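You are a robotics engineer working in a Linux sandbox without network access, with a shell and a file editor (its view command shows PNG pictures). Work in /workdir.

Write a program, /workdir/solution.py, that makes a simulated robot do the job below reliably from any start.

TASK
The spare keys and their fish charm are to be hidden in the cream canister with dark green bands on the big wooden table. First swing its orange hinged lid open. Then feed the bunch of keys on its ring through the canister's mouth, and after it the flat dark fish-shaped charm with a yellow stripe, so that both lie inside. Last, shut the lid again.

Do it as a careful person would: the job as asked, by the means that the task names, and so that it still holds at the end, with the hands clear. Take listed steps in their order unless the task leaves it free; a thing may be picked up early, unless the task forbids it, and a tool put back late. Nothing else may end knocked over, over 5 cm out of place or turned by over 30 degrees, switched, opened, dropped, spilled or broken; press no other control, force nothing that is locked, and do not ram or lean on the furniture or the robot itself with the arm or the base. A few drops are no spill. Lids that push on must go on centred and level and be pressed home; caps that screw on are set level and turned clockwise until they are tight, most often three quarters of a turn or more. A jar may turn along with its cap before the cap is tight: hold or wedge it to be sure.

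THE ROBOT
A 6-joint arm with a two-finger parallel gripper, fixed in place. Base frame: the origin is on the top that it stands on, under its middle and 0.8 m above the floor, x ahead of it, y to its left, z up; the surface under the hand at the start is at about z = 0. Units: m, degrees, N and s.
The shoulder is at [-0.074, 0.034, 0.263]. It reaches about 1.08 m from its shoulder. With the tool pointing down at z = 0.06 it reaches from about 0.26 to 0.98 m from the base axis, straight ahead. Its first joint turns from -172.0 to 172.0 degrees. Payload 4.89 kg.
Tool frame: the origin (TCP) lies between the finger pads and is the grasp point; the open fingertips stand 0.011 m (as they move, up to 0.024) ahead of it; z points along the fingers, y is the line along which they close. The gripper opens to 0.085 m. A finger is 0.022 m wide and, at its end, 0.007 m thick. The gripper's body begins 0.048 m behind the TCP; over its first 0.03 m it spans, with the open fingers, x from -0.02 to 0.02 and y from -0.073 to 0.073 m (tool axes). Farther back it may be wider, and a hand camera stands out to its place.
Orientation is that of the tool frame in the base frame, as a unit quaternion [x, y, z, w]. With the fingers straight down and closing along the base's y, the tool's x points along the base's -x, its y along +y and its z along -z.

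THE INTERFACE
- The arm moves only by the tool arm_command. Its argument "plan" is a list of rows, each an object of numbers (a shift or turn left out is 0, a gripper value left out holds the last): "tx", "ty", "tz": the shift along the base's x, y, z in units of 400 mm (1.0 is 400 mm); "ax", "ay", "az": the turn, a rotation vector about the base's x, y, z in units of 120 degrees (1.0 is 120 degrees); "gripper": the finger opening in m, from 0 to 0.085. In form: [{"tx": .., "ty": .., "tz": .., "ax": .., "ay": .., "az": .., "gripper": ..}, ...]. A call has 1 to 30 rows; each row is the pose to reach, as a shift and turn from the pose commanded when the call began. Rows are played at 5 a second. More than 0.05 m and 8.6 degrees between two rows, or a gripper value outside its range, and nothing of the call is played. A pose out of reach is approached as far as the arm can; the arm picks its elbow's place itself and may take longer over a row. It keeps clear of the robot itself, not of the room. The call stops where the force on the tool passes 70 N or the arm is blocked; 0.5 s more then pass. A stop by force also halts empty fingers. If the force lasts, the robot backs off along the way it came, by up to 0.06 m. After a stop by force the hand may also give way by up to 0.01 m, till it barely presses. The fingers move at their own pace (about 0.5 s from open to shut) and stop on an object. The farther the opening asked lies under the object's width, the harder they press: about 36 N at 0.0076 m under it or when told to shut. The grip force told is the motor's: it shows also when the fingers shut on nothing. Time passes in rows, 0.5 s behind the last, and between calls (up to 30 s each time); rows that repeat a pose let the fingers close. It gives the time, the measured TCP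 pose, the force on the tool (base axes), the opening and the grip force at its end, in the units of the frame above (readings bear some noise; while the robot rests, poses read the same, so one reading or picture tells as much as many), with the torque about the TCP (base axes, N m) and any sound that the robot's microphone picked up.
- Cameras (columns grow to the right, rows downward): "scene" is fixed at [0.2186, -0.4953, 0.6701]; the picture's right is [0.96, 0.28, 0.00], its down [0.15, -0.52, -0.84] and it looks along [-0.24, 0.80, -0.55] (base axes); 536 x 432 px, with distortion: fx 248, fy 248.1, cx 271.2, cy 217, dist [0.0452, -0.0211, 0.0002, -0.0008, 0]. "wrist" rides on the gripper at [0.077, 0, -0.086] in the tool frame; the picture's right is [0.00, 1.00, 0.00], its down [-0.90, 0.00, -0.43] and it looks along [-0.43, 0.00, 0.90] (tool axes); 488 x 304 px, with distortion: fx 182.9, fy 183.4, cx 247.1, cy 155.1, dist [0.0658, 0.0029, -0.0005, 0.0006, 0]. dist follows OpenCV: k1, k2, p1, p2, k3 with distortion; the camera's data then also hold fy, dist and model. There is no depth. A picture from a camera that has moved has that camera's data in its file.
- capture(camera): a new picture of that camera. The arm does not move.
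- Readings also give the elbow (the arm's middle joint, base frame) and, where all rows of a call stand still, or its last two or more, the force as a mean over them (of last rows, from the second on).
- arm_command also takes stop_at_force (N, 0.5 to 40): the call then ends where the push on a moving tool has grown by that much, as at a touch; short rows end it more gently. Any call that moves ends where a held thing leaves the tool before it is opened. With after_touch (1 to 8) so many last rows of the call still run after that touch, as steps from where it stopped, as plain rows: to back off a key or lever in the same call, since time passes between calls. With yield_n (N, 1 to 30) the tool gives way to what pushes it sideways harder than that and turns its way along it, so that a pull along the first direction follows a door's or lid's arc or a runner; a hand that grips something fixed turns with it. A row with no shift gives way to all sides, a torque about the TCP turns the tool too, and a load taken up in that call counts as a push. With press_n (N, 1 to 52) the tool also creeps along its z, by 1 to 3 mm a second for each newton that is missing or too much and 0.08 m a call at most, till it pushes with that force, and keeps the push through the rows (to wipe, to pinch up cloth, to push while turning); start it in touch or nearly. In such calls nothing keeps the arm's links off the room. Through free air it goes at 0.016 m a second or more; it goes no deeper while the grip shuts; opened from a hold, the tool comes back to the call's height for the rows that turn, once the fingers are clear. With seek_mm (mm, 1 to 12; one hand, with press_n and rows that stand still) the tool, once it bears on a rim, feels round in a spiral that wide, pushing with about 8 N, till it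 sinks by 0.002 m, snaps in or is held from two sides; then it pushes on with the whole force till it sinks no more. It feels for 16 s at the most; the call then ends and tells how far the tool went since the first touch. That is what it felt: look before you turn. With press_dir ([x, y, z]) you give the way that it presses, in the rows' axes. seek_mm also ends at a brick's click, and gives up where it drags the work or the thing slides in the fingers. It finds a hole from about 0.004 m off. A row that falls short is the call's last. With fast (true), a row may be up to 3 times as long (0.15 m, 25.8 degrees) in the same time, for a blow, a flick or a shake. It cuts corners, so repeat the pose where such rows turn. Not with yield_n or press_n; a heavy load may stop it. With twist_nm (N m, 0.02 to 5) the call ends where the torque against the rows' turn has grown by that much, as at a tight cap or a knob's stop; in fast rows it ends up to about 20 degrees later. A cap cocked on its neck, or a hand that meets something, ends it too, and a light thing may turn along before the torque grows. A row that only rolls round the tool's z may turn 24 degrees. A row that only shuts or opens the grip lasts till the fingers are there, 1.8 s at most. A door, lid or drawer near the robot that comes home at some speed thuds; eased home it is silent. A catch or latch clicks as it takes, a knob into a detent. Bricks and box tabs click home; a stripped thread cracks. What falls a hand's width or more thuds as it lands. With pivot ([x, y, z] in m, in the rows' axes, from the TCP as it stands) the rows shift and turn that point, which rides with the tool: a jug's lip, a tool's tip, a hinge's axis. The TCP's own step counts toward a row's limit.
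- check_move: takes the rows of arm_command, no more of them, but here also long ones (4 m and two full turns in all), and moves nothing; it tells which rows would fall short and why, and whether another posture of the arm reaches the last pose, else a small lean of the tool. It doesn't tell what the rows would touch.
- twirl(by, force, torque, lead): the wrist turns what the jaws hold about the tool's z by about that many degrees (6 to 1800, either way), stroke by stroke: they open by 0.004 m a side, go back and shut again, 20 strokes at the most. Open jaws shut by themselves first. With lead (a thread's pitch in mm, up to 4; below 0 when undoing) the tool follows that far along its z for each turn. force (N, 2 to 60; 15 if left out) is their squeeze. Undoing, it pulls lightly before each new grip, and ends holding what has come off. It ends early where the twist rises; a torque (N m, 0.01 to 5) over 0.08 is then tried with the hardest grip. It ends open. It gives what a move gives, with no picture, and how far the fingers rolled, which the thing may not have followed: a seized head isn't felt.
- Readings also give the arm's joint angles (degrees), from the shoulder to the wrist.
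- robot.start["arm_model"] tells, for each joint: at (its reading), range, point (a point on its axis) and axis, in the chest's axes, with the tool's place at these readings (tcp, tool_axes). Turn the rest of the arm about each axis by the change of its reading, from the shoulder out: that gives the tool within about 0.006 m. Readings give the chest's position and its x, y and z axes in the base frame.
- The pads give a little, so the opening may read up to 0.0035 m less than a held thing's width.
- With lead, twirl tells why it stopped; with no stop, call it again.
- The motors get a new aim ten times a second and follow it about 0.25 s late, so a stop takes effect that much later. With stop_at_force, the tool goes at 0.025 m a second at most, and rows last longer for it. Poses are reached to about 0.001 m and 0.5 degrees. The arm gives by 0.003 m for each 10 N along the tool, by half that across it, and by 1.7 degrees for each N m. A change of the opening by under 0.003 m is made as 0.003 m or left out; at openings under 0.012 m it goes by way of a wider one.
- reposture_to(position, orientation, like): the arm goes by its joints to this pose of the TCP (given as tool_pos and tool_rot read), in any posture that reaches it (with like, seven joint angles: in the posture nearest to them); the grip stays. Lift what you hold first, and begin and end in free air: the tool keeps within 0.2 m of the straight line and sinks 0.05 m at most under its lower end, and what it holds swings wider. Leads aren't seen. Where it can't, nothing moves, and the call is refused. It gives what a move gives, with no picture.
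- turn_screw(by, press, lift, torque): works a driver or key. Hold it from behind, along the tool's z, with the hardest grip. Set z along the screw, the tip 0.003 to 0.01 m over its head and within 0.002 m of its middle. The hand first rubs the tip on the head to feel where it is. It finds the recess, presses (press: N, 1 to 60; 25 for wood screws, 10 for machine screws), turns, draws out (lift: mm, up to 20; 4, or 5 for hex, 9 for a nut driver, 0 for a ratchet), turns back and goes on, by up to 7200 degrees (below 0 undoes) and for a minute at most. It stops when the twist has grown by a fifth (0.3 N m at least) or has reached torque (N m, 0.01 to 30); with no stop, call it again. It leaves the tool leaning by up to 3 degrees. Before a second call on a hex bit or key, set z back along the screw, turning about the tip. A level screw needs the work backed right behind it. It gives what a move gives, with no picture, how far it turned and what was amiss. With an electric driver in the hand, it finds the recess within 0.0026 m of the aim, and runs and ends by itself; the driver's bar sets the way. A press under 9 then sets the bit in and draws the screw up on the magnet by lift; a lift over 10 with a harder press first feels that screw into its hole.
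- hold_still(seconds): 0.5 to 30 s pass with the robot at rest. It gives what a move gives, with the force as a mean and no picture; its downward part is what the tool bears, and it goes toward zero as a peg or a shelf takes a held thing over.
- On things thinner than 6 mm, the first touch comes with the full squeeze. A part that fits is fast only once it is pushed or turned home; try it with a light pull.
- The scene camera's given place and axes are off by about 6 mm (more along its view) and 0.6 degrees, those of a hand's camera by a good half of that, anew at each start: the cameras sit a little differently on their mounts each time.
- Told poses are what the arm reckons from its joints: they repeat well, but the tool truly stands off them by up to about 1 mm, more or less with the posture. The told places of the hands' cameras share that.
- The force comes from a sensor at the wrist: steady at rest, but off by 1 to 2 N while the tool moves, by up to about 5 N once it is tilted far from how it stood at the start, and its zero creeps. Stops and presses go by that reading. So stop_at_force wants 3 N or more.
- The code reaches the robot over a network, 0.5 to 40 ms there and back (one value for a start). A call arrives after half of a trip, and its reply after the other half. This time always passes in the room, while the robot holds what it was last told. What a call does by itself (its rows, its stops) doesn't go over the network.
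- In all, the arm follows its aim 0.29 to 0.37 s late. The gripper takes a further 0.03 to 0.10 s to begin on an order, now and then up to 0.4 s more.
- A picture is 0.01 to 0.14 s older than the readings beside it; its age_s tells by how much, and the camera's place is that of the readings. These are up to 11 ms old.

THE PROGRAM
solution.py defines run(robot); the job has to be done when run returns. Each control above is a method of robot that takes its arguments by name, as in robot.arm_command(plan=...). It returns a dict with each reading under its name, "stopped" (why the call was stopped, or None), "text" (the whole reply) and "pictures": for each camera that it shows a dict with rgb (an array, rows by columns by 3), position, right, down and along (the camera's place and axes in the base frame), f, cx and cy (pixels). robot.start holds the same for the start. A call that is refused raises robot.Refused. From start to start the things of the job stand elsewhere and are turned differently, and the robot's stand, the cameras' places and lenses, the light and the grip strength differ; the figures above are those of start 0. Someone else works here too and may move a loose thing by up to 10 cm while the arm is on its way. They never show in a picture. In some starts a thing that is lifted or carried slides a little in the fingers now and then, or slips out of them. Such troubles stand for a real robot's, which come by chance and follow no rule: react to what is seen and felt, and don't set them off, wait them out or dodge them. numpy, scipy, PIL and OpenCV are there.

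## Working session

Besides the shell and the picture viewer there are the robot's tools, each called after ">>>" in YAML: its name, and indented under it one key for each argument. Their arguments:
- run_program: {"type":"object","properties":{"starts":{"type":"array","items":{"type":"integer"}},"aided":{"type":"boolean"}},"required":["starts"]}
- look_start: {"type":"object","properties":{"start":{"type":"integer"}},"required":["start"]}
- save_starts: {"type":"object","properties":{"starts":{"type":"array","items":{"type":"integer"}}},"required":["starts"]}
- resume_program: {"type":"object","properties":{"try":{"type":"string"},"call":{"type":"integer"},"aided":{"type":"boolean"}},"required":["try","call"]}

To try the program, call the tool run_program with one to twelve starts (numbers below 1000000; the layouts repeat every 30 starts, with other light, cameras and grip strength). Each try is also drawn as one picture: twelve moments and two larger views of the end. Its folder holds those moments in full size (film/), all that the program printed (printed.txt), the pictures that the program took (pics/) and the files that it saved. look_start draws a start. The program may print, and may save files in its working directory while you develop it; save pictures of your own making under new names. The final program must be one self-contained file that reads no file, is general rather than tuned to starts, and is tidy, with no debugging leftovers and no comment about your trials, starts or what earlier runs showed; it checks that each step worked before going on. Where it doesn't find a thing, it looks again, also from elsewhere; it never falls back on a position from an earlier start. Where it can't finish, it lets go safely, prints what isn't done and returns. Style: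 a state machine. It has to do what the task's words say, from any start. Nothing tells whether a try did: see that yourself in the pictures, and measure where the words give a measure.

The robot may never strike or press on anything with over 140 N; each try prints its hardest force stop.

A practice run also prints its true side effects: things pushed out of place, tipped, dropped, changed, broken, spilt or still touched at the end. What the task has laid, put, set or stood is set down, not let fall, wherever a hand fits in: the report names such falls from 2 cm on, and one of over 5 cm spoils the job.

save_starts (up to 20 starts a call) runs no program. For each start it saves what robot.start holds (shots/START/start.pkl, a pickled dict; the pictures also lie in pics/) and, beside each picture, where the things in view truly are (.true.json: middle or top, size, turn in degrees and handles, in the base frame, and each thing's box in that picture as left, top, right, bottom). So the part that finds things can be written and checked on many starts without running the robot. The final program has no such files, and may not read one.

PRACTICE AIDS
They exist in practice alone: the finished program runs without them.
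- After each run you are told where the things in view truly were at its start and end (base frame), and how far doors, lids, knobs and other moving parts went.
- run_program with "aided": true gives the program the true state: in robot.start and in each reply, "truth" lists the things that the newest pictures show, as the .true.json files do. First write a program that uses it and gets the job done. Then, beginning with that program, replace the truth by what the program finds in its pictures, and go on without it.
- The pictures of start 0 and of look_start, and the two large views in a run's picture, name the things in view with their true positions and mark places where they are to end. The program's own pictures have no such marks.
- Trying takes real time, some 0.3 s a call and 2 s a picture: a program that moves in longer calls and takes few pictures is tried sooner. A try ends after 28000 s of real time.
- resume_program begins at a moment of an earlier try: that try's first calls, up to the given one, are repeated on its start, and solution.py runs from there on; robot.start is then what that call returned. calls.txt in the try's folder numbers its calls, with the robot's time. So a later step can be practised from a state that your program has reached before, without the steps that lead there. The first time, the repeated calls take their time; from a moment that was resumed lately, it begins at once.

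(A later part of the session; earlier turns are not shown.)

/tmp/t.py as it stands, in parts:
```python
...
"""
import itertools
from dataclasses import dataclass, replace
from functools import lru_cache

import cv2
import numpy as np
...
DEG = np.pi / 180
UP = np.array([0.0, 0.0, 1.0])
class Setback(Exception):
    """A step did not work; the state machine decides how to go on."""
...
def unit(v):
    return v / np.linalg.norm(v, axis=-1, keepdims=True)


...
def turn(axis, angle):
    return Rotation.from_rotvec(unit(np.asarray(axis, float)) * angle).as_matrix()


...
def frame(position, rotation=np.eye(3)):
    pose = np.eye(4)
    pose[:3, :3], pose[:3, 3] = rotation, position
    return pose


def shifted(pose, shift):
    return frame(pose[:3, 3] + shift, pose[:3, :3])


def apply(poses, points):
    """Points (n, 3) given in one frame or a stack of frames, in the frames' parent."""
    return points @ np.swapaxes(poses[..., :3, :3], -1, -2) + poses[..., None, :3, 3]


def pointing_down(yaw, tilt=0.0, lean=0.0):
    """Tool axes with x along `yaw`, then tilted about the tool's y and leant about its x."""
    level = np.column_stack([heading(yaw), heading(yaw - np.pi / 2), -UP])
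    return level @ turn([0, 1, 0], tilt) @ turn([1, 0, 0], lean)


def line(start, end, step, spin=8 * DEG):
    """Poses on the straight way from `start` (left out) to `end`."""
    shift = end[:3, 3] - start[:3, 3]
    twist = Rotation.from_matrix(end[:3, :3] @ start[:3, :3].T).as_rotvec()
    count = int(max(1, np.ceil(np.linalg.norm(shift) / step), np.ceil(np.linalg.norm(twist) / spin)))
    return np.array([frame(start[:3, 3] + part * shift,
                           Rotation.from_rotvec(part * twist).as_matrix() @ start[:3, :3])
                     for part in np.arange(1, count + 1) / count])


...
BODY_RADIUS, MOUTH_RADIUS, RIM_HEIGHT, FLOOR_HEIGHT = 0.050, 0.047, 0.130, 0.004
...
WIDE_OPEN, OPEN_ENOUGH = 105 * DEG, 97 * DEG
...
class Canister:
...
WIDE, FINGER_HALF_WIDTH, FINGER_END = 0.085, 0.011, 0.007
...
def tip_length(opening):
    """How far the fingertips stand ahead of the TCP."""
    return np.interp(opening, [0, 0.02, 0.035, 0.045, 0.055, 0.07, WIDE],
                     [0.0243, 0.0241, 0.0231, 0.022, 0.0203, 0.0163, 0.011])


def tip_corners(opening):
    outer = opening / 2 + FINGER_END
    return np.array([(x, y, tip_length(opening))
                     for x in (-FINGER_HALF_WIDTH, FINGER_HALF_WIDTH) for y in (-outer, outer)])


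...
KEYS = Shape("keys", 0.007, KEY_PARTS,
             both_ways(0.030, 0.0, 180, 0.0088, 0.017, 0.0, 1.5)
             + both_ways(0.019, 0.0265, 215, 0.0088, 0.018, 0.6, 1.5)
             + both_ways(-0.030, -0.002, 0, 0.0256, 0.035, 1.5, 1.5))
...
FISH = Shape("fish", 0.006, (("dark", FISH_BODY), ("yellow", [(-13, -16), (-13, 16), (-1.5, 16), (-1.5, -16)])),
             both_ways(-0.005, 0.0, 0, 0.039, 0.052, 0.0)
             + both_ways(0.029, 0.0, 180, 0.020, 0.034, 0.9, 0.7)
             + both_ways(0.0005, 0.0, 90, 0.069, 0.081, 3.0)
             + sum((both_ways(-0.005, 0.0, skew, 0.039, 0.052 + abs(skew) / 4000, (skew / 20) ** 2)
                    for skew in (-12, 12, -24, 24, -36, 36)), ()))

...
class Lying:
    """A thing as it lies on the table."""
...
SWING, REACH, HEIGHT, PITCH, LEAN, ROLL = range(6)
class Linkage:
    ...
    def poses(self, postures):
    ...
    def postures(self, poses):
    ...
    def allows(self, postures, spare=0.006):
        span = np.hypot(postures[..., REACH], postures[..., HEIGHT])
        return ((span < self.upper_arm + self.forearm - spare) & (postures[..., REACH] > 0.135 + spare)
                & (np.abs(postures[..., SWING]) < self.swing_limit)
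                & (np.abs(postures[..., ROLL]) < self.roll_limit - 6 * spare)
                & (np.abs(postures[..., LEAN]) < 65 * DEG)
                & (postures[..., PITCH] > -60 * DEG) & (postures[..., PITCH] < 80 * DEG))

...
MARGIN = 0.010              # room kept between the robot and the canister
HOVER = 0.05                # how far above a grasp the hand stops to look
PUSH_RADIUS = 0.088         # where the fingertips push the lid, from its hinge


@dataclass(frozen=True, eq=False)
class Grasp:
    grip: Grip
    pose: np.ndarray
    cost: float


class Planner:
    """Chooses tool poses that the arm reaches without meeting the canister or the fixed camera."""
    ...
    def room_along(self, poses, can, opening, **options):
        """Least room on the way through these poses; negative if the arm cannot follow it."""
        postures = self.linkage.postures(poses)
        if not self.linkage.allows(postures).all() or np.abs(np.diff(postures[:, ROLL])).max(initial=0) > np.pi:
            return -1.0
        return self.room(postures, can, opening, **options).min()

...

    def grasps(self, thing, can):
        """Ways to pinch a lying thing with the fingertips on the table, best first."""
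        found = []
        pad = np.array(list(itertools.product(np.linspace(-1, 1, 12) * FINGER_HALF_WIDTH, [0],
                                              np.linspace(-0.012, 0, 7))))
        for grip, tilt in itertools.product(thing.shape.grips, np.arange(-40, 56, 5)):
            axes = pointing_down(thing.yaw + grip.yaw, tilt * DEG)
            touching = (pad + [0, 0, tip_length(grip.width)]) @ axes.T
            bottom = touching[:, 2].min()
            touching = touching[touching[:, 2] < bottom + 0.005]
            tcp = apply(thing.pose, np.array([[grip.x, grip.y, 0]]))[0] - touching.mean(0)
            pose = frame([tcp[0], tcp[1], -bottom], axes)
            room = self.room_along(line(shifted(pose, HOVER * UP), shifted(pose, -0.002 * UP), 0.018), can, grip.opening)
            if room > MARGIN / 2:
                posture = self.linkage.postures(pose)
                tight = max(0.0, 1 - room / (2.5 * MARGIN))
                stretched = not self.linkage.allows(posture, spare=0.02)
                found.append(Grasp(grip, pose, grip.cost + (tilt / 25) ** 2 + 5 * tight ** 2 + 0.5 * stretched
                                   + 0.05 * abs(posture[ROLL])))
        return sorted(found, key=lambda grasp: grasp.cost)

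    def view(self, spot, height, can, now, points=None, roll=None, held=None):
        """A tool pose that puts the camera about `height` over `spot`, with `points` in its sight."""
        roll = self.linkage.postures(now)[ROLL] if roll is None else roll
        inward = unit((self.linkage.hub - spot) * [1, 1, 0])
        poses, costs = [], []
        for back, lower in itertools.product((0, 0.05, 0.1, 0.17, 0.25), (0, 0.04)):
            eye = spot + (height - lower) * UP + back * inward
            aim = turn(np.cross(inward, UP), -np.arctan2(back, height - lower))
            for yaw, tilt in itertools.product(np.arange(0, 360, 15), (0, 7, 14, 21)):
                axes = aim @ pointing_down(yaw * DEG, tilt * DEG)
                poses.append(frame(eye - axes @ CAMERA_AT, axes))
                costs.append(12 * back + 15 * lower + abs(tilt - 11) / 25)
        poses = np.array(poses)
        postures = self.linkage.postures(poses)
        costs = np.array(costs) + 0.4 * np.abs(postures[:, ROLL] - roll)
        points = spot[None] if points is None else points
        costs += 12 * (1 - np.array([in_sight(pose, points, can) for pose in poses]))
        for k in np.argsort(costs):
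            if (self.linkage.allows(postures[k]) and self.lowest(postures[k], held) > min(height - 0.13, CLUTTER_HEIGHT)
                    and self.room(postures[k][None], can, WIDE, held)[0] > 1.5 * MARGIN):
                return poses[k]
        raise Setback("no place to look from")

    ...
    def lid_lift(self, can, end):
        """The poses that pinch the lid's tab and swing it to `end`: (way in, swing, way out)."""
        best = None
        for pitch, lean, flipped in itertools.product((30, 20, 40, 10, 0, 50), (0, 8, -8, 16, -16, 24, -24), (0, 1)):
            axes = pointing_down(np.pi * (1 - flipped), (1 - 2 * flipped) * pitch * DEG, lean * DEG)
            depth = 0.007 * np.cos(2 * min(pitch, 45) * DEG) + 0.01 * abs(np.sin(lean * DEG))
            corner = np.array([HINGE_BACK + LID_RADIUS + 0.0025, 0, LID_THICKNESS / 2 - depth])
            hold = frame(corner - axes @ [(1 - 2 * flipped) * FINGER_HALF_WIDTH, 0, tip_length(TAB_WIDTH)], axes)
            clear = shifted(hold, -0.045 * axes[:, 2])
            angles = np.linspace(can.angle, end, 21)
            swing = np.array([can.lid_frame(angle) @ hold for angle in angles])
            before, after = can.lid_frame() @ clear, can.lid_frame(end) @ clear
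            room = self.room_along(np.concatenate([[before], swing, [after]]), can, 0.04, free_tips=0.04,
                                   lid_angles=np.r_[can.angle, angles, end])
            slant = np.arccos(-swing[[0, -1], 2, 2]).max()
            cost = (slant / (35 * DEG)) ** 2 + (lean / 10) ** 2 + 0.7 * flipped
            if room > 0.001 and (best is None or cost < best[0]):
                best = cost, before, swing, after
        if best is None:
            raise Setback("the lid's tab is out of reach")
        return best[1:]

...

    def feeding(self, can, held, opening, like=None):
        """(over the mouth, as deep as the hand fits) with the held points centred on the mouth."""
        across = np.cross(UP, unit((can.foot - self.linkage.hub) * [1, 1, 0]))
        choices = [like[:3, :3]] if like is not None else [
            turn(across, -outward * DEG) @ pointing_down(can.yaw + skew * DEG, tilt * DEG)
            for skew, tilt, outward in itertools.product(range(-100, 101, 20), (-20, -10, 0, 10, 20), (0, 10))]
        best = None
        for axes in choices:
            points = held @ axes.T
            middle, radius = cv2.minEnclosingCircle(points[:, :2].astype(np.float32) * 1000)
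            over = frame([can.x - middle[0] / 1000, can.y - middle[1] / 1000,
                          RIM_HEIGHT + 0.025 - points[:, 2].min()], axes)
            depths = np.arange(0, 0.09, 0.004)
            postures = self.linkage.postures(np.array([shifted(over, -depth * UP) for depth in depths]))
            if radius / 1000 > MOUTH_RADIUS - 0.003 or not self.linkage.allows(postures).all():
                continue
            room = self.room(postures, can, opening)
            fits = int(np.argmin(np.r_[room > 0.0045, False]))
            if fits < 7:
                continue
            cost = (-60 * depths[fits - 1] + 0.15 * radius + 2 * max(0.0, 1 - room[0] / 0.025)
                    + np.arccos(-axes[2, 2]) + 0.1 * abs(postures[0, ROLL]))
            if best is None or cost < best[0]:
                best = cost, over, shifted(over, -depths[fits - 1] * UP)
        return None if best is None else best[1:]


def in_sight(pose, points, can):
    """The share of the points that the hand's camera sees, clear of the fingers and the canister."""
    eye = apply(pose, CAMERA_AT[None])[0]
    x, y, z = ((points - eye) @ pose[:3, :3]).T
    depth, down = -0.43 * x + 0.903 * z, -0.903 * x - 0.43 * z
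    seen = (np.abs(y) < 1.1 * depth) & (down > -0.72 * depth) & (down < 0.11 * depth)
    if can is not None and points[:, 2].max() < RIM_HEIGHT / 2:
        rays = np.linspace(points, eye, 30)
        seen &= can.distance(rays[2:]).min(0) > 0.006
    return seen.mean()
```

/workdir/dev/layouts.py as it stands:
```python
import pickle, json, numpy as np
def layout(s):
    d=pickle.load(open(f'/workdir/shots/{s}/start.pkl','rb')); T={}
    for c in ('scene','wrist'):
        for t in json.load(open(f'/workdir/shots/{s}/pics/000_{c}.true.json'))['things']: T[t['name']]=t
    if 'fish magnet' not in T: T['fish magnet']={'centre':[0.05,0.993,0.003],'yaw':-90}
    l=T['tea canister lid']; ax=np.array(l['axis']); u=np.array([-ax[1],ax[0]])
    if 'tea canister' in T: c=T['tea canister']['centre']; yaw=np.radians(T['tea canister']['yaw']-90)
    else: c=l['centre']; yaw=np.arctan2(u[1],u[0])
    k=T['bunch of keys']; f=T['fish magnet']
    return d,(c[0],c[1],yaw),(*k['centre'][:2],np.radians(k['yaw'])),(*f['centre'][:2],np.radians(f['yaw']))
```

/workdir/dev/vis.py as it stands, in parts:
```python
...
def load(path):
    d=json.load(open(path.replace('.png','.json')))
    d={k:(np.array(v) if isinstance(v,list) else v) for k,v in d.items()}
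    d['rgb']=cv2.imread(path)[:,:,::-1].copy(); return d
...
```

```bash
cd /workdir; python3 -c "
import json
for t in json.load(open('shots/20/pics/000_scene.true.json'))['things']: print(t)
" | cut -c1-420; cat dev/base.py; ls runs/011_start20 runs/011_start20/pics; cat runs/011_start20/calls.txt | head -20
```

```text
{'name': 'tea canister lid', 'centre': [0.659, 0.098, 0.134], 'handles': [[0.648, 0.154, 0.134]], 'moves': 'turns', 'axis': [0.98, 0.2, 0.0], 'pivot': [0.669, 0.045, 0.131], 'now': -0.0, 'shut_open': [0.0, 110.0], 'box': [288, 174, 314, 192]}
{'name': 'bunch of keys', 'centre': [0.345, 0.046, 0.003], 'size': [0.07, 0.064, 0.007], 'yaw': 166.0, 'tilt': 0, 'foot_top_z': [0.0, 0.007], 'box': [227, 233, 245, 245]}
{'name': 'tea canister', 'centre': [0.659, 0.097, 0.065], 'size': [0.1, 0.1, 0.13], 'yaw': -169.0, 'tilt': 0, 'foot_top_z': [0.0, 0.13], 'box': [286, 185, 312, 214]}
{'name': 'fish magnet', 'centre': [0.843, 0.0, 0.003], 'size': [0.069, 0.039, 0.006], 'yaw': 180.0, 'tilt': 0, 'foot_top_z': [0.0, 0.006], 'box': [336, 203, 350, 211]}
{'name': 'cork', 'centre': [0.48, 0.08, 0.015], 'size': [0.026, 0.026, 0.03], 'yaw': 180.0, 'tilt': 0, 'foot_top_z': [0.0, 0.03], 'box': [260, 215, 266, 224]}
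{'name': 'walnut', 'centre': [0.5, 0.2, 0.016], 'size': [0.032, 0.032, 0.031], 'yaw': 173.0, 'tilt': 0, 'foot_top_z': [0.0, 0.031], 'box': [253, 197, 260, 205]}
{'name': 'walnut', 'centre': [0.543, 0.2, 0.016], 'size': [0.033, 0.033, 0.032], 'yaw': 123.0, 'tilt': 0, 'foot_top_z': [0.0, 0.032], 'box': [261, 195, 269, 202]}
{'name': 'walnut', 'centre': [0.5, 0.245, 0.015], 'size': [0.031, 0.032, 0.031], 'yaw': 13.0, 'tilt': 0, 'foot_top_z': [0.0, 0.031], 'box': [249, 192, 256, 199]}
{'name': 'pomegranate', 'centre': [0.33, 0.229, 0.034], 'size': [0.071, 0.072, 0.068], 'yaw': -111.0, 'tilt': 0, 'foot_top_z': [0.0, 0.068], 'box': [209, 196, 225, 214]}
{'name': 'walnut', 'centre': [0.543, 0.245, 0.016], 'size': [0.032, 0.032, 0.031], 'yaw': -10.0, 'tilt': 0, 'foot_top_z': [0.0, 0.031], 'box': [257, 190, 264, 197]}
import numpy as np, cv2, pickle, math
from scipy.spatial.transform import Rotation as Rot, Slerp

def unit(v):
    v=np.asarray(v,float); return v/np.linalg.norm(v)
def frame(z, x):
    z=unit(z); x=np.asarray(x,float); x=unit(x-z*(x@z)); return np.column_stack([x,np.cross(z,x),z])
class Arm:
    def __init__(s, robot):
        s.r=robot; s.take(robot.start, True); s.truth={}
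        s.note(robot.start)
    def note(s,rep):
        for t in rep.get('truth',[]) or []: s.truth[t['name']]=t
    def take(s,rep,sync):
        s.last=rep
        s.p=np.array(rep['tool_pos']); s.R=Rot.from_quat(rep['tool_rot']).as_matrix()
        if sync: s.cp=s.p.copy(); s.cR=s.R.copy()
    def rows(s,poses,step=0.045,turn=8.0):
        out=[]; p0,R0=s.cp,s.cR
        for p,R in poses:
            rv=Rot.from_matrix(R@R0.T).as_rotvec()
            n=max(1,int(np.ceil(max(np.linalg.norm(p-p0)/step,np.degrees(np.linalg.norm(rv))/turn))))
            for i in range(1,n+1):
                out.append((p0+(p-p0)*i/n,Rot.from_rotvec(rv*i/n).as_matrix()@R0))
            p0,R0=p,R
        return out
    def plan(s,rows,grip=None):
        pl=[]
        for p,R in rows:
            d=(p-s.cp)/0.4; a=np.degrees(Rot.from_matrix(R@s.cR.T).as_rotvec())/120
            row=dict(tx=d[0],ty=d[1],tz=d[2],ax=a[0],ay=a[1],az=a[2])
            if grip is not None: row['gripper']=grip
            pl.append({k:float(v) for k,v in row.items()})
        return pl
    def go(s,poses,grip=None,step=0.045,turn=8.0,hold=0,**kw):
        rows=s.rows([(np.asarray(p,float),R) for p,R in poses],step,turn)
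        rows+= [rows[-1]]*hold
        for i in range(0,len(rows),30):
            ch=rows[i:i+30]
            rep=s.r.arm_command(plan=s.plan(ch,grip),**kw)
            s.note(rep)
            s.take(rep,bool(rep['stopped']))
            if rep['stopped']: 
                print('STOP',rep['stopped'][:60]); break
            s.cp,s.cR=ch[-1]
            if np.linalg.norm(s.cp-s.p)>0.008: print('SHORT',rep['text'][:300]); s.take(rep,True); break
        return rep
    def cap(s,c='wrist'):
        rep=s.r.capture(camera=c); s.note(rep); return rep['pictures'][c]
CAM=np.array([0.077,0,-0.086]); CAMZ=unit([-0.43,0,0.903])
def look_pose(target,dist,heading,pitch):
    """camera looks along heading (rad) pitched down by pitch (deg) at target"""
    h=np.array([np.cos(heading),np.sin(heading),0]); pr=np.radians(pitch)
    al=h*np.cos(pr)+np.array([0,0,-np.sin(pr)])
    right=np.cross(al,[0,0,1]) if pitch<89 else np.cross(h,[0,0,1]); right=np.cross(h,[0,0,1])
    down=np.cross(al,right)
    C=np.column_stack([right,down,al])
    Ct=np.column_stack([[0,1,0],np.cross(CAMZ,[0,1,0]),CAMZ])
    R=C@Ct.T
    return np.asarray(target)-al*dist-R@CAM,R
def look_flip(target,dist,heading,pitch):
    h=np.array([np.cos(heading),np.sin(heading),0]); pr=np.radians(pitch)
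    al=h*np.cos(pr)+np.array([0,0,-np.sin(pr)])
    right=-np.cross(h,[0,0,1]); down=np.cross(al,right)
    C=np.column_stack([right,down,al])
    Ct=np.column_stack([[0,1,0],np.cross(CAMZ,[0,1,0]),CAMZ])
    R=C@Ct.T
    return np.asarray(target)-al*dist-R@CAM,R
def rot(axis,deg): return Rot.from_rotvec(unit(axis)*np.radians(deg)).as_matrix()
def st(a,tag=''):
    r=a.last; print(tag,'p',r['tool_pos'],'F',r['contact_force'],'T',r['torque'],'op',r['opening'],r['gripper_force'],bool(r['stopped']), [l for l in r['text'].split('\n') if 'sound' in l or 'heard' in l])
def lid(a):
    a.cap(); t=a.truth; print('   lid',t['tea canister lid']['now'],'can',t['tea canister']['centre'],t['tea canister']['yaw'],t['tea canister']['tilt'])
def tiplen(o): return np.interp(o,[0,0.02,0.035,0.045,0.055,0.07,0.085],[0.0243,0.0241,0.0231,0.022,0.0203,0.0163,0.011])
up=np.array([0,0,1.])
def hv(a): return np.array([np.cos(a),np.sin(a),0])
runs/011_start20:
calls.txt
film
film.png
hand.pkl
pics
printed.txt
solution.py

runs/011_start20/pics:
000_scene.json
000_scene.png
000_wrist.json
000_wrist.png
002_scene.json
002_scene.png
004_scene.json
004_scene.png
005_wrist.json
005_wrist.png
007_scene.json
007_scene.png
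008_wrist.json
008_wrist.png
010_scene.json
010_scene.png
011_wrist.json
011_wrist.png
013_scene.json
013_scene.png
1 2.6 s arm_command
2 2.7 s capture
3 6.3 s arm_command
4 6.4 s capture
5 6.4 s capture
6 8.3 s arm_command
7 8.3 s capture
8 8.3 s capture
9 10.0 s arm_command
10 10.0 s capture
11 10.1 s capture
12 13.7 s arm_command
13 13.8 s capture
```

```bash
cd /workdir; python3 - <<'E'
import re
p='src/30_plan.py'; s=open(p).read()
old=s[s.index("    def grasps(self, thing, can):"):s.index("    def view(self, spot")]
new='''    def grasp(self, thing, can, grip, tilt):
        """This pinch with the fingertips on the table, or None if there is no room for it."""
        axes = pointing_down(thing.yaw + grip.yaw, tilt)
        pad = (PAD_END + [0, 0, tip_length(grip.width)]) @ axes.T
        bottom = pad[:, 2].min()
        tcp = apply(thing.pose, np.array([[grip.x, grip.y, 0]]))[0] - pad[pad[:, 2] < bottom + 0.005].mean(0)
        pose = frame([tcp[0], tcp[1], -bottom], axes)
        room = self.room_along(line(shifted(pose, HOVER * UP), shifted(pose, -0.002 * UP), 0.018), can, grip.opening)
        if room < MARGIN / 2:
            return None
        posture = self.linkage.postures(pose)
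        tight = max(0.0, 1 - room / (2.5 * MARGIN))
        stretched = not self.linkage.allows(posture, spare=0.02)
        cost = grip.cost + (tilt / (25 * DEG)) ** 2 + 5 * tight ** 2 + 0.5 * stretched + 0.05 * abs(posture[ROLL])
        return Grasp(grip, tilt, pose, cost)

    def grasps(self, thing, can):
        """The ways to pinch a lying thing, best first."""
        found = [self.grasp(thing, can, grip, tilt)
                 for grip, tilt in itertools.product(thing.shape.grips, np.arange(-50, 51, 5) * DEG)]
        return sorted(filter(None, found), key=lambda grasp: grasp.cost)

'''
s=s.replace(old,new)
s=s.replace("    grip: Grip\n    pose: np.ndarray","    grip: Grip\n    tilt: float\n    pose: np.ndarray")
s=s.replace("PUSH_RADIUS = 0.088         # where the fingertips push the lid, from its hinge\n","PUSH_RADIUS = 0.088         # where the fingertips push the lid, from its hinge\nPAD_END = np.array(list(itertools.product(np.linspace(-1, 1, 12) * FINGER_HALF_WIDTH, [0], np.linspace(-0.012, 0, 7))))\n")
s=s.replace("slant = np.arccos(-swing[[0, -1], 2, 2]).max()\n            cost = (slant / (35 * DEG)) ** 2","cost = (slant(swing[[0, -1]]).max() / (35 * DEG)) ** 2")
s=s.replace("""(-60 * depths[fits - 1] + 0.15 * radius + 2 * max(0.0, 1 - room[0] / 0.025)
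                    + np.arccos(-axes[2, 2]) + 0.1""","""(-30 * depths[fits - 1] + 0.1 * radius + 2 * max(0.0, 1 - room[0] / 0.025)
                    + 2 * slant(over) + 0.1""")
open(p,'w').write(s)
p='src/00_head.py'; s=open(p).read()
s=s.replace('''def line(start, end''','''def slant(poses):
    """The angle between the tool's z and straight down."""
    return np.arccos(np.clip(-poses[..., 2, 2], -1, 1))


def line(start, end''')
s=s.replace("import itertools\nfrom dataclasses import dataclass, replace\n","import itertools\nfrom collections import Counter\nfrom dataclasses import dataclass, replace\nfrom enum import Enum, auto\n")
open(p,'w').write(s)
p='src/15_things.py'; s=open(p).read()
s=s.replace("""0.052 + abs(skew) / 4000, (skew / 20) ** 2)
                    for skew in (-12, 12, -24, 24, -36, 36)""","""0.052 + (skew / 400) ** 2, (skew / 20) ** 2)
                    for skew in (-12, 12, -24, 24, -34, 34, -42, 42)""")
open(p,'w').write(s)
E
cat src/00_head.py src/10_models.py src/15_things.py src/20_kin.py src/30_plan.py > /tmp/t.py; cat > /tmp/a.py <<'E'
import sys,time; sys.path[:0]=['/workdir/dev','/tmp']
from layouts import layout
from t import *
np.set_printoptions(precision=3,suppress=True,linewidth=170)
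for s in range(30):
    d,c,k,f=layout(s)
    P=Planner(d); L=P.linkage
    can=Canister(*c); op=replace(can,angle=WIDE_OPEN)
    out='%2d'%s
    for sh,p in ((KEYS,k),(FISH,f)):
        th=Lying(sh,*p); t=time.time()
        for cc in (op,can):
            g=P.grasps(th,cc)
            if g:
                out+=' | %s %.1f x%.3f y%.0f t%.0f'%(sh.name[0],g[0].cost,g[0].grip.x,g[0].grip.yaw/DEG,g[0].tilt/DEG)
                if cc is op and g[0].cost<3:
                    held=apply(np.linalg.inv(g[0].pose)@th.pose,sh.outline)
                    fd=P.feeding(op,held,g[0].grip.width+0.009)
                    out+=' feed '+('None' if fd is None else 'sl%.0f z%.3f'%(slant(fd[1])/DEG,apply(fd[1],held)[:,2].mean()))
                    break
            else: out+=' | %s none'%sh.name[0]
    print(out,'%.1fs'%(time.time()-t))
E
python3 /tmp/a.py
```

```text
 0 | k 0.2 x0.030 y180 t-10 feed sl20 z0.098 | f 0.0 x-0.005 y0 t0 feed sl10 z0.102 1.3s
 1 | k 0.1 x0.030 y180 t0 feed sl10 z0.094 | f 0.0 x-0.005 y0 t0 feed sl10 z0.102 1.5s
 2 | k 0.4 x0.030 y180 t-15 feed sl20 z0.142 | f 6.1 x0.001 y270 t-35 | f 0.5 x-0.005 y192 t0 1.2s
 3 | k 0.0 x0.030 y180 t0 feed sl10 z0.094 | f 6.1 x0.001 y270 t25 | f 0.5 x-0.005 y192 t0 1.2s
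 4 | k 0.1 x0.030 y180 t0 feed sl10 z0.094 | f 8.9 x-0.005 y-42 t-35 | f 0.4 x-0.005 y-12 t0 1.3s
 5 | k 0.1 x0.030 y180 t0 feed sl10 z0.094 | f none | f 0.4 x-0.005 y0 t-15 1.0s
 6 | k 0.1 x0.030 y180 t0 feed sl10 z0.094 | f 0.0 x-0.005 y0 t0 feed sl10 z0.102 1.5s
 7 | k 0.7 x0.019 y215 t0 feed sl20 z0.126 | f 0.0 x-0.005 y0 t0 feed sl10 z0.102 1.3s
 8 | k 0.3 x0.030 y180 t10 feed sl10 z0.088 | f 0.7 x-0.005 y12 t-15 feed sl10 z0.102 0.9s
 9 | k 0.0 x0.030 y180 t0 feed sl10 z0.094 | f 0.0 x-0.005 y0 t0 feed sl10 z0.102 1.6s
10 | k 0.1 x0.030 y180 t0 feed sl10 z0.094 | f 3.3 x0.029 y360 t-30 | f 2.9 x0.029 y180 t25 0.9s
11 | k 0.7 x0.019 y215 t0 feed sl20 z0.126 | f 0.0 x-0.005 y0 t0 feed sl10 z0.102 1.4s
12 | k 0.7 x0.030 y180 t-20 feed sl20 z0.140 | f 0.2 x-0.005 y0 t10 feed sl0 z0.098 1.4s
13 | k 0.7 x0.019 y215 t0 feed sl20 z0.126 | f 0.0 x-0.005 y0 t0 feed sl10 z0.102 1.5s
14 | k 0.1 x0.030 y180 t0 feed sl10 z0.094 | f 0.0 x-0.005 y0 t0 feed sl10 z0.102 1.3s
15 | k 0.1 x0.030 y180 t0 feed sl10 z0.094 | f 0.0 x-0.005 y0 t5 feed sl0 z0.099 1.2s
16 | k 0.0 x0.030 y180 t0 feed sl10 z0.094 | f 11.4 x-0.005 y-42 t-50 | f 10.2 x-0.005 y-42 t-45 0.7s
17 | k 0.1 x0.030 y180 t0 feed sl10 z0.094 | f 0.6 x-0.005 y0 t0 feed sl10 z0.102 1.4s
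18 | k 0.1 x0.030 y180 t0 feed sl20 z0.096 | f 0.4 x-0.005 y-12 t0 feed sl10 z0.102 1.3s
19 | k 0.0 x0.030 y180 t0 feed sl20 z0.092 | f 0.0 x-0.005 y0 t0 feed sl10 z0.102 1.0s
20 | k 0.9 x0.019 y215 t-10 feed sl30 z0.126 | f 0.0 x-0.005 y0 t5 feed sl0 z0.099 1.3s
21 | k 0.1 x0.030 y180 t0 feed sl10 z0.094 | f 0.2 x-0.005 y0 t10 feed sl0 z0.098 1.2s
22 | k 0.7 x0.019 y215 t0 feed sl30 z0.123 | f 0.0 x-0.005 y0 t0 feed sl0 z0.103 1.3s
23 | k 0.1 x0.030 y180 t0 feed sl10 z0.094 | f 0.0 x-0.005 y0 t0 feed sl10 z0.102 1.1s
24 | k 0.1 x0.030 y180 t0 feed sl10 z0.094 | f 3.7 x0.001 y90 t-20 | f 0.5 x-0.005 y192 t0 0.9s
25 | k 0.1 x0.030 y180 t0 feed sl10 z0.094 | f 0.0 x-0.005 y0 t0 feed sl10 z0.102 0.9s
26 | k 0.1 x0.030 y180 t0 feed sl20 z0.096 | f 0.5 x-0.005 y192 t0 feed sl0 z0.111 0.8s
27 | k 0.1 x0.030 y180 t-5 feed sl20 z0.097 | f 9.7 x-0.005 y-42 t-35 | f none 0.6s
28 | k 0.0 x0.030 y180 t0 feed sl10 z0.094 | f 1.1 x-0.005 y192 t-20 feed sl0 z0.102 1.5s
29 | k 0.0 x0.030 y180 t0 feed sl10 z0.094 | f 0.0 x-0.005 y0 t0 feed sl0 z0.103 1.6s
```

```bash
cd /workdir; python3 - <<'E'
p='src/30_plan.py'; s=open(p).read()
old=s[s.index("    def feeding(self"):s.index("def in_sight(")]
new='''    def feeding(self, can, held, opening, like=None):
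        """Poses (over the mouth, as deep as the hand fits) that take the held points into the canister."""
        across = np.cross(UP, unit((can.foot - self.linkage.hub) * [1, 1, 0]))
        choices = [] if like is None else [(-2.0, like[:3, :3])]
        choices += [(0.0, turn(across, -outward * DEG) @ pointing_down(can.yaw + skew * DEG, tilt * DEG))
                    for skew, tilt, outward in itertools.product(range(-120, 121, 20), range(-40, 41, 10), (0, 10))]
        entering = np.concatenate([held, tip_corners(opening), tip_corners(opening) - [0, 0, 0.012]])
        options = []
        for cost, axes in choices:
            middle, radius = cv2.minEnclosingCircle((entering @ axes.T)[:, :2].astype(np.float32) * 1000)
            over = frame([can.x - middle[0] / 1000, can.y - middle[1] / 1000,
                          RIM_HEIGHT + 0.025 - (entering @ axes[2]).min()], axes)
            posture = self.linkage.postures(over)
            if radius / 1000 < MOUTH_RADIUS - 0.002 and self.linkage.allows(posture):
                options.append((cost + 0.15 * radius + 2 * slant(over) + 0.1 * abs(posture[ROLL]), over))
        best = None
        depths = np.arange(0, 0.09, 0.004)
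        for cost, over in sorted(options, key=lambda option: option[0]):
            if best is not None and cost + 30 * 0.085 > best[0]:
                break
            postures = self.linkage.postures(np.array([shifted(over, -depth * UP) for depth in depths]))
            room = self.room(postures, can, opening)
            fits = np.argmin(np.r_[(room > 0.004) & self.linkage.allows(postures), False])
            deep = shifted(over, -depths[max(fits - 1, 0)] * UP)
            height = apply(deep, held)[:, 2].mean()
            cost += 30 * height + 2 * max(0.0, 1 - room[0] / 0.025)
            if height < RIM_HEIGHT - 0.015 and (best is None or cost < best[0]):
                best = cost, over, deep
        if best is None:
            raise Setback("the hand does not fit over the mouth")
        return best[1:]


'''
s=s.replace(old,new)
s=s.replace("""        cost = grip.cost + (tilt / (25 * DEG)) ** 2 + 5 * tight ** 2 + 0.5 * stretched + 0.05 * abs(posture[ROLL])
        return Grasp(grip, tilt, pose, cost)""","""        hanging = (thing.pose[:3, 3] - pose[:3, 3]) @ axes[:, 2] - tip_length(grip.width)
        return Grasp(grip, tilt, pose, grip.cost + (tilt / (25 * DEG)) ** 2 + 5 * tight ** 2 - 60 * hanging
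                     + 0.5 * stretched + 0.05 * abs(posture[ROLL]))""")
open(p,'w').write(s)
E
cat src/00_head.py src/10_models.py src/15_things.py src/20_kin.py src/30_plan.py > /tmp/t.py; sed -i "s/' feed '+('None' if fd is None else 'sl%.0f z%.3f'%(slant(fd\[1\])\/DEG,apply(fd\[1\],held)\[:,2\].mean()))/' feed sl%.0f z%.3f gap%.4f'%(slant(fd[1])\/DEG,apply(fd[1],held)[:,2].mean(),op.body_distance(apply(fd[1],held)*[1,1,0]).min())/" /tmp/a.py; python3 /tmp/a.py
```

```text
 0 | k 0.6 x0.030 y180 t-10 feed sl10 z0.094 gap0.0067 | f 0.2 x-0.005 y0 t5 feed sl0 z0.099 gap0.0116 1.1s
 1 | k 0.0 x0.030 y180 t10 feed sl0 z0.094 gap0.0090 | f 0.2 x-0.005 y0 t5 feed sl0 z0.099 gap0.0116 1.0s
 2 | k 1.0 x0.030 y180 t-15 feed sl10 z0.101 gap0.0059 | f 6.2 x0.001 y270 t-35 | f 0.7 x-0.005 y192 t0 1.0s
 3 | k -0.0 x0.030 y180 t10 feed sl10 z0.088 gap0.0101 | f 6.2 x0.001 y270 t25 | f 0.7 x-0.005 y192 t0 1.0s
 4 | k 0.1 x0.030 y180 t10 feed sl0 z0.094 gap0.0090 | f 9.1 x-0.005 y-42 t-35 | f 0.5 x-0.005 y-12 t0 0.8s
 5 | k 0.0 x0.030 y180 t10 feed sl10 z0.088 gap0.0101 | f none | f 0.5 x-0.005 y0 t-15 0.7s
 6 | k 0.0 x0.030 y180 t10 feed sl0 z0.094 gap0.0090 | f 0.2 x-0.005 y0 t5 feed sl0 z0.099 gap0.0116 0.8s
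 7 | k 0.7 x0.019 y215 t10 feed sl10 z0.096 gap0.0064 | f 0.2 x-0.005 y0 t0 feed sl0 z0.097 gap0.0115 0.7s
 8 | k 0.1 x0.030 y180 t10 feed sl10 z0.088 gap0.0101 | f 0.9 x-0.005 y12 t-15 feed sl0 z0.102 gap0.0103 0.6s
 9 | k 0.0 x0.030 y180 t10 feed sl10 z0.088 gap0.0101 | f 0.2 x-0.005 y0 t5 feed sl0 z0.099 gap0.0116 0.8s
10 | k 0.1 x0.030 y180 t10 feed sl0 z0.094 gap0.0090 | f 2.5 x0.029 y360 t-30 feed sl20 z0.088 gap0.0196 0.6s
11 | k 0.7 x0.019 y215 t10 feed sl10 z0.094 gap0.0063 | f 0.2 x-0.005 y0 t5 feed sl0 z0.099 gap0.0116 1.0s
12 | k 1.4 x0.030 y180 t-20 feed sl10 z0.098 gap0.0056 | f 0.2 x-0.005 y0 t10 feed sl0 z0.098 gap0.0120 0.9s
13 | k 0.7 x0.019 y215 t10 feed sl10 z0.091 gap0.0064 | f 0.1 x-0.005 y0 t5 feed sl0 z0.099 gap0.0116 1.0s
14 | k 0.1 x0.030 y180 t10 feed sl10 z0.088 gap0.0101 | f 0.2 x-0.005 y0 t0 feed sl0 z0.097 gap0.0115 0.8s
15 | k 0.0 x0.030 y180 t10 feed sl0 z0.094 gap0.0090 | f 0.1 x-0.005 y0 t5 feed sl0 z0.099 gap0.0116 1.0s
16 | k -0.0 x0.030 y180 t10 feed sl0 z0.094 gap0.0090 | f 11.7 x-0.005 y-42 t-50 | f 10.5 x-0.005 y-42 t-45 0.6s
17 | k 0.0 x0.030 y180 t10 feed sl0 z0.094 gap0.0090 | f 0.8 x-0.005 y0 t0 feed sl0 z0.097 gap0.0115 0.8s
18 | k 0.0 x0.030 y180 t10 feed sl0 z0.094 gap0.0090 | f 0.5 x-0.005 y-12 t0 feed sl0 z0.105 gap0.0112 1.4s
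19 | k 0.0 x0.030 y180 t10 feed sl10 z0.088 gap0.0101 | f 0.2 x-0.005 y0 t5 feed sl0 z0.099 gap0.0116 0.8s
20 | k 1.3 x0.019 y215 t-10 feed sl17 z0.097 gap0.0047 | f 0.2 x-0.005 y0 t5 feed sl0 z0.099 gap0.0116 0.9s
21 | k 0.1 x0.030 y180 t10 feed sl0 z0.094 gap0.0090 | f 0.2 x-0.005 y0 t10 feed sl0 z0.098 gap0.0120 0.9s
22 | k 0.7 x0.019 y215 t10 feed sl10 z0.085 gap0.0064 | f 0.2 x-0.005 y0 t5 feed sl0 z0.099 gap0.0116 0.8s
23 | k 0.1 x0.030 y180 t10 feed sl0 z0.094 gap0.0090 | f 0.2 x-0.005 y0 t5 feed sl0 z0.099 gap0.0116 1.0s
24 | k 0.1 x0.030 y180 t10 feed sl10 z0.088 gap0.0101 | f 3.8 x0.001 y90 t-20 | f 0.7 x-0.005 y192 t0 1.0s
25 | k 0.0 x0.030 y180 t10 feed sl0 z0.094 gap0.0090 | f 0.1 x-0.005 y0 t5 feed sl0 z0.099 gap0.0116 1.0s
26 | k 0.1 x0.030 y180 t10 feed sl0 z0.094 gap0.0090 | f 0.6 x-0.005 y192 t-5 feed sl1 z0.099 gap0.0115 1.1s
27 | k 0.4 x0.030 y180 t-5 feed sl10 z0.094 gap0.0072 | f 9.9 x-0.005 y-42 t-35 | f none 0.6s
28 | k 0.0 x0.030 y180 t10 feed sl0 z0.094 gap0.0090 | f 1.1 x-0.005 y192 t-20 feed sl0 z0.098 gap0.0132 0.9s
29 | k -0.0 x0.030 y180 t10 feed sl10 z0.088 gap0.0101 | f 0.1 x-0.005 y0 t5 feed sl0 z0.099 gap0.0116 0.8s
```

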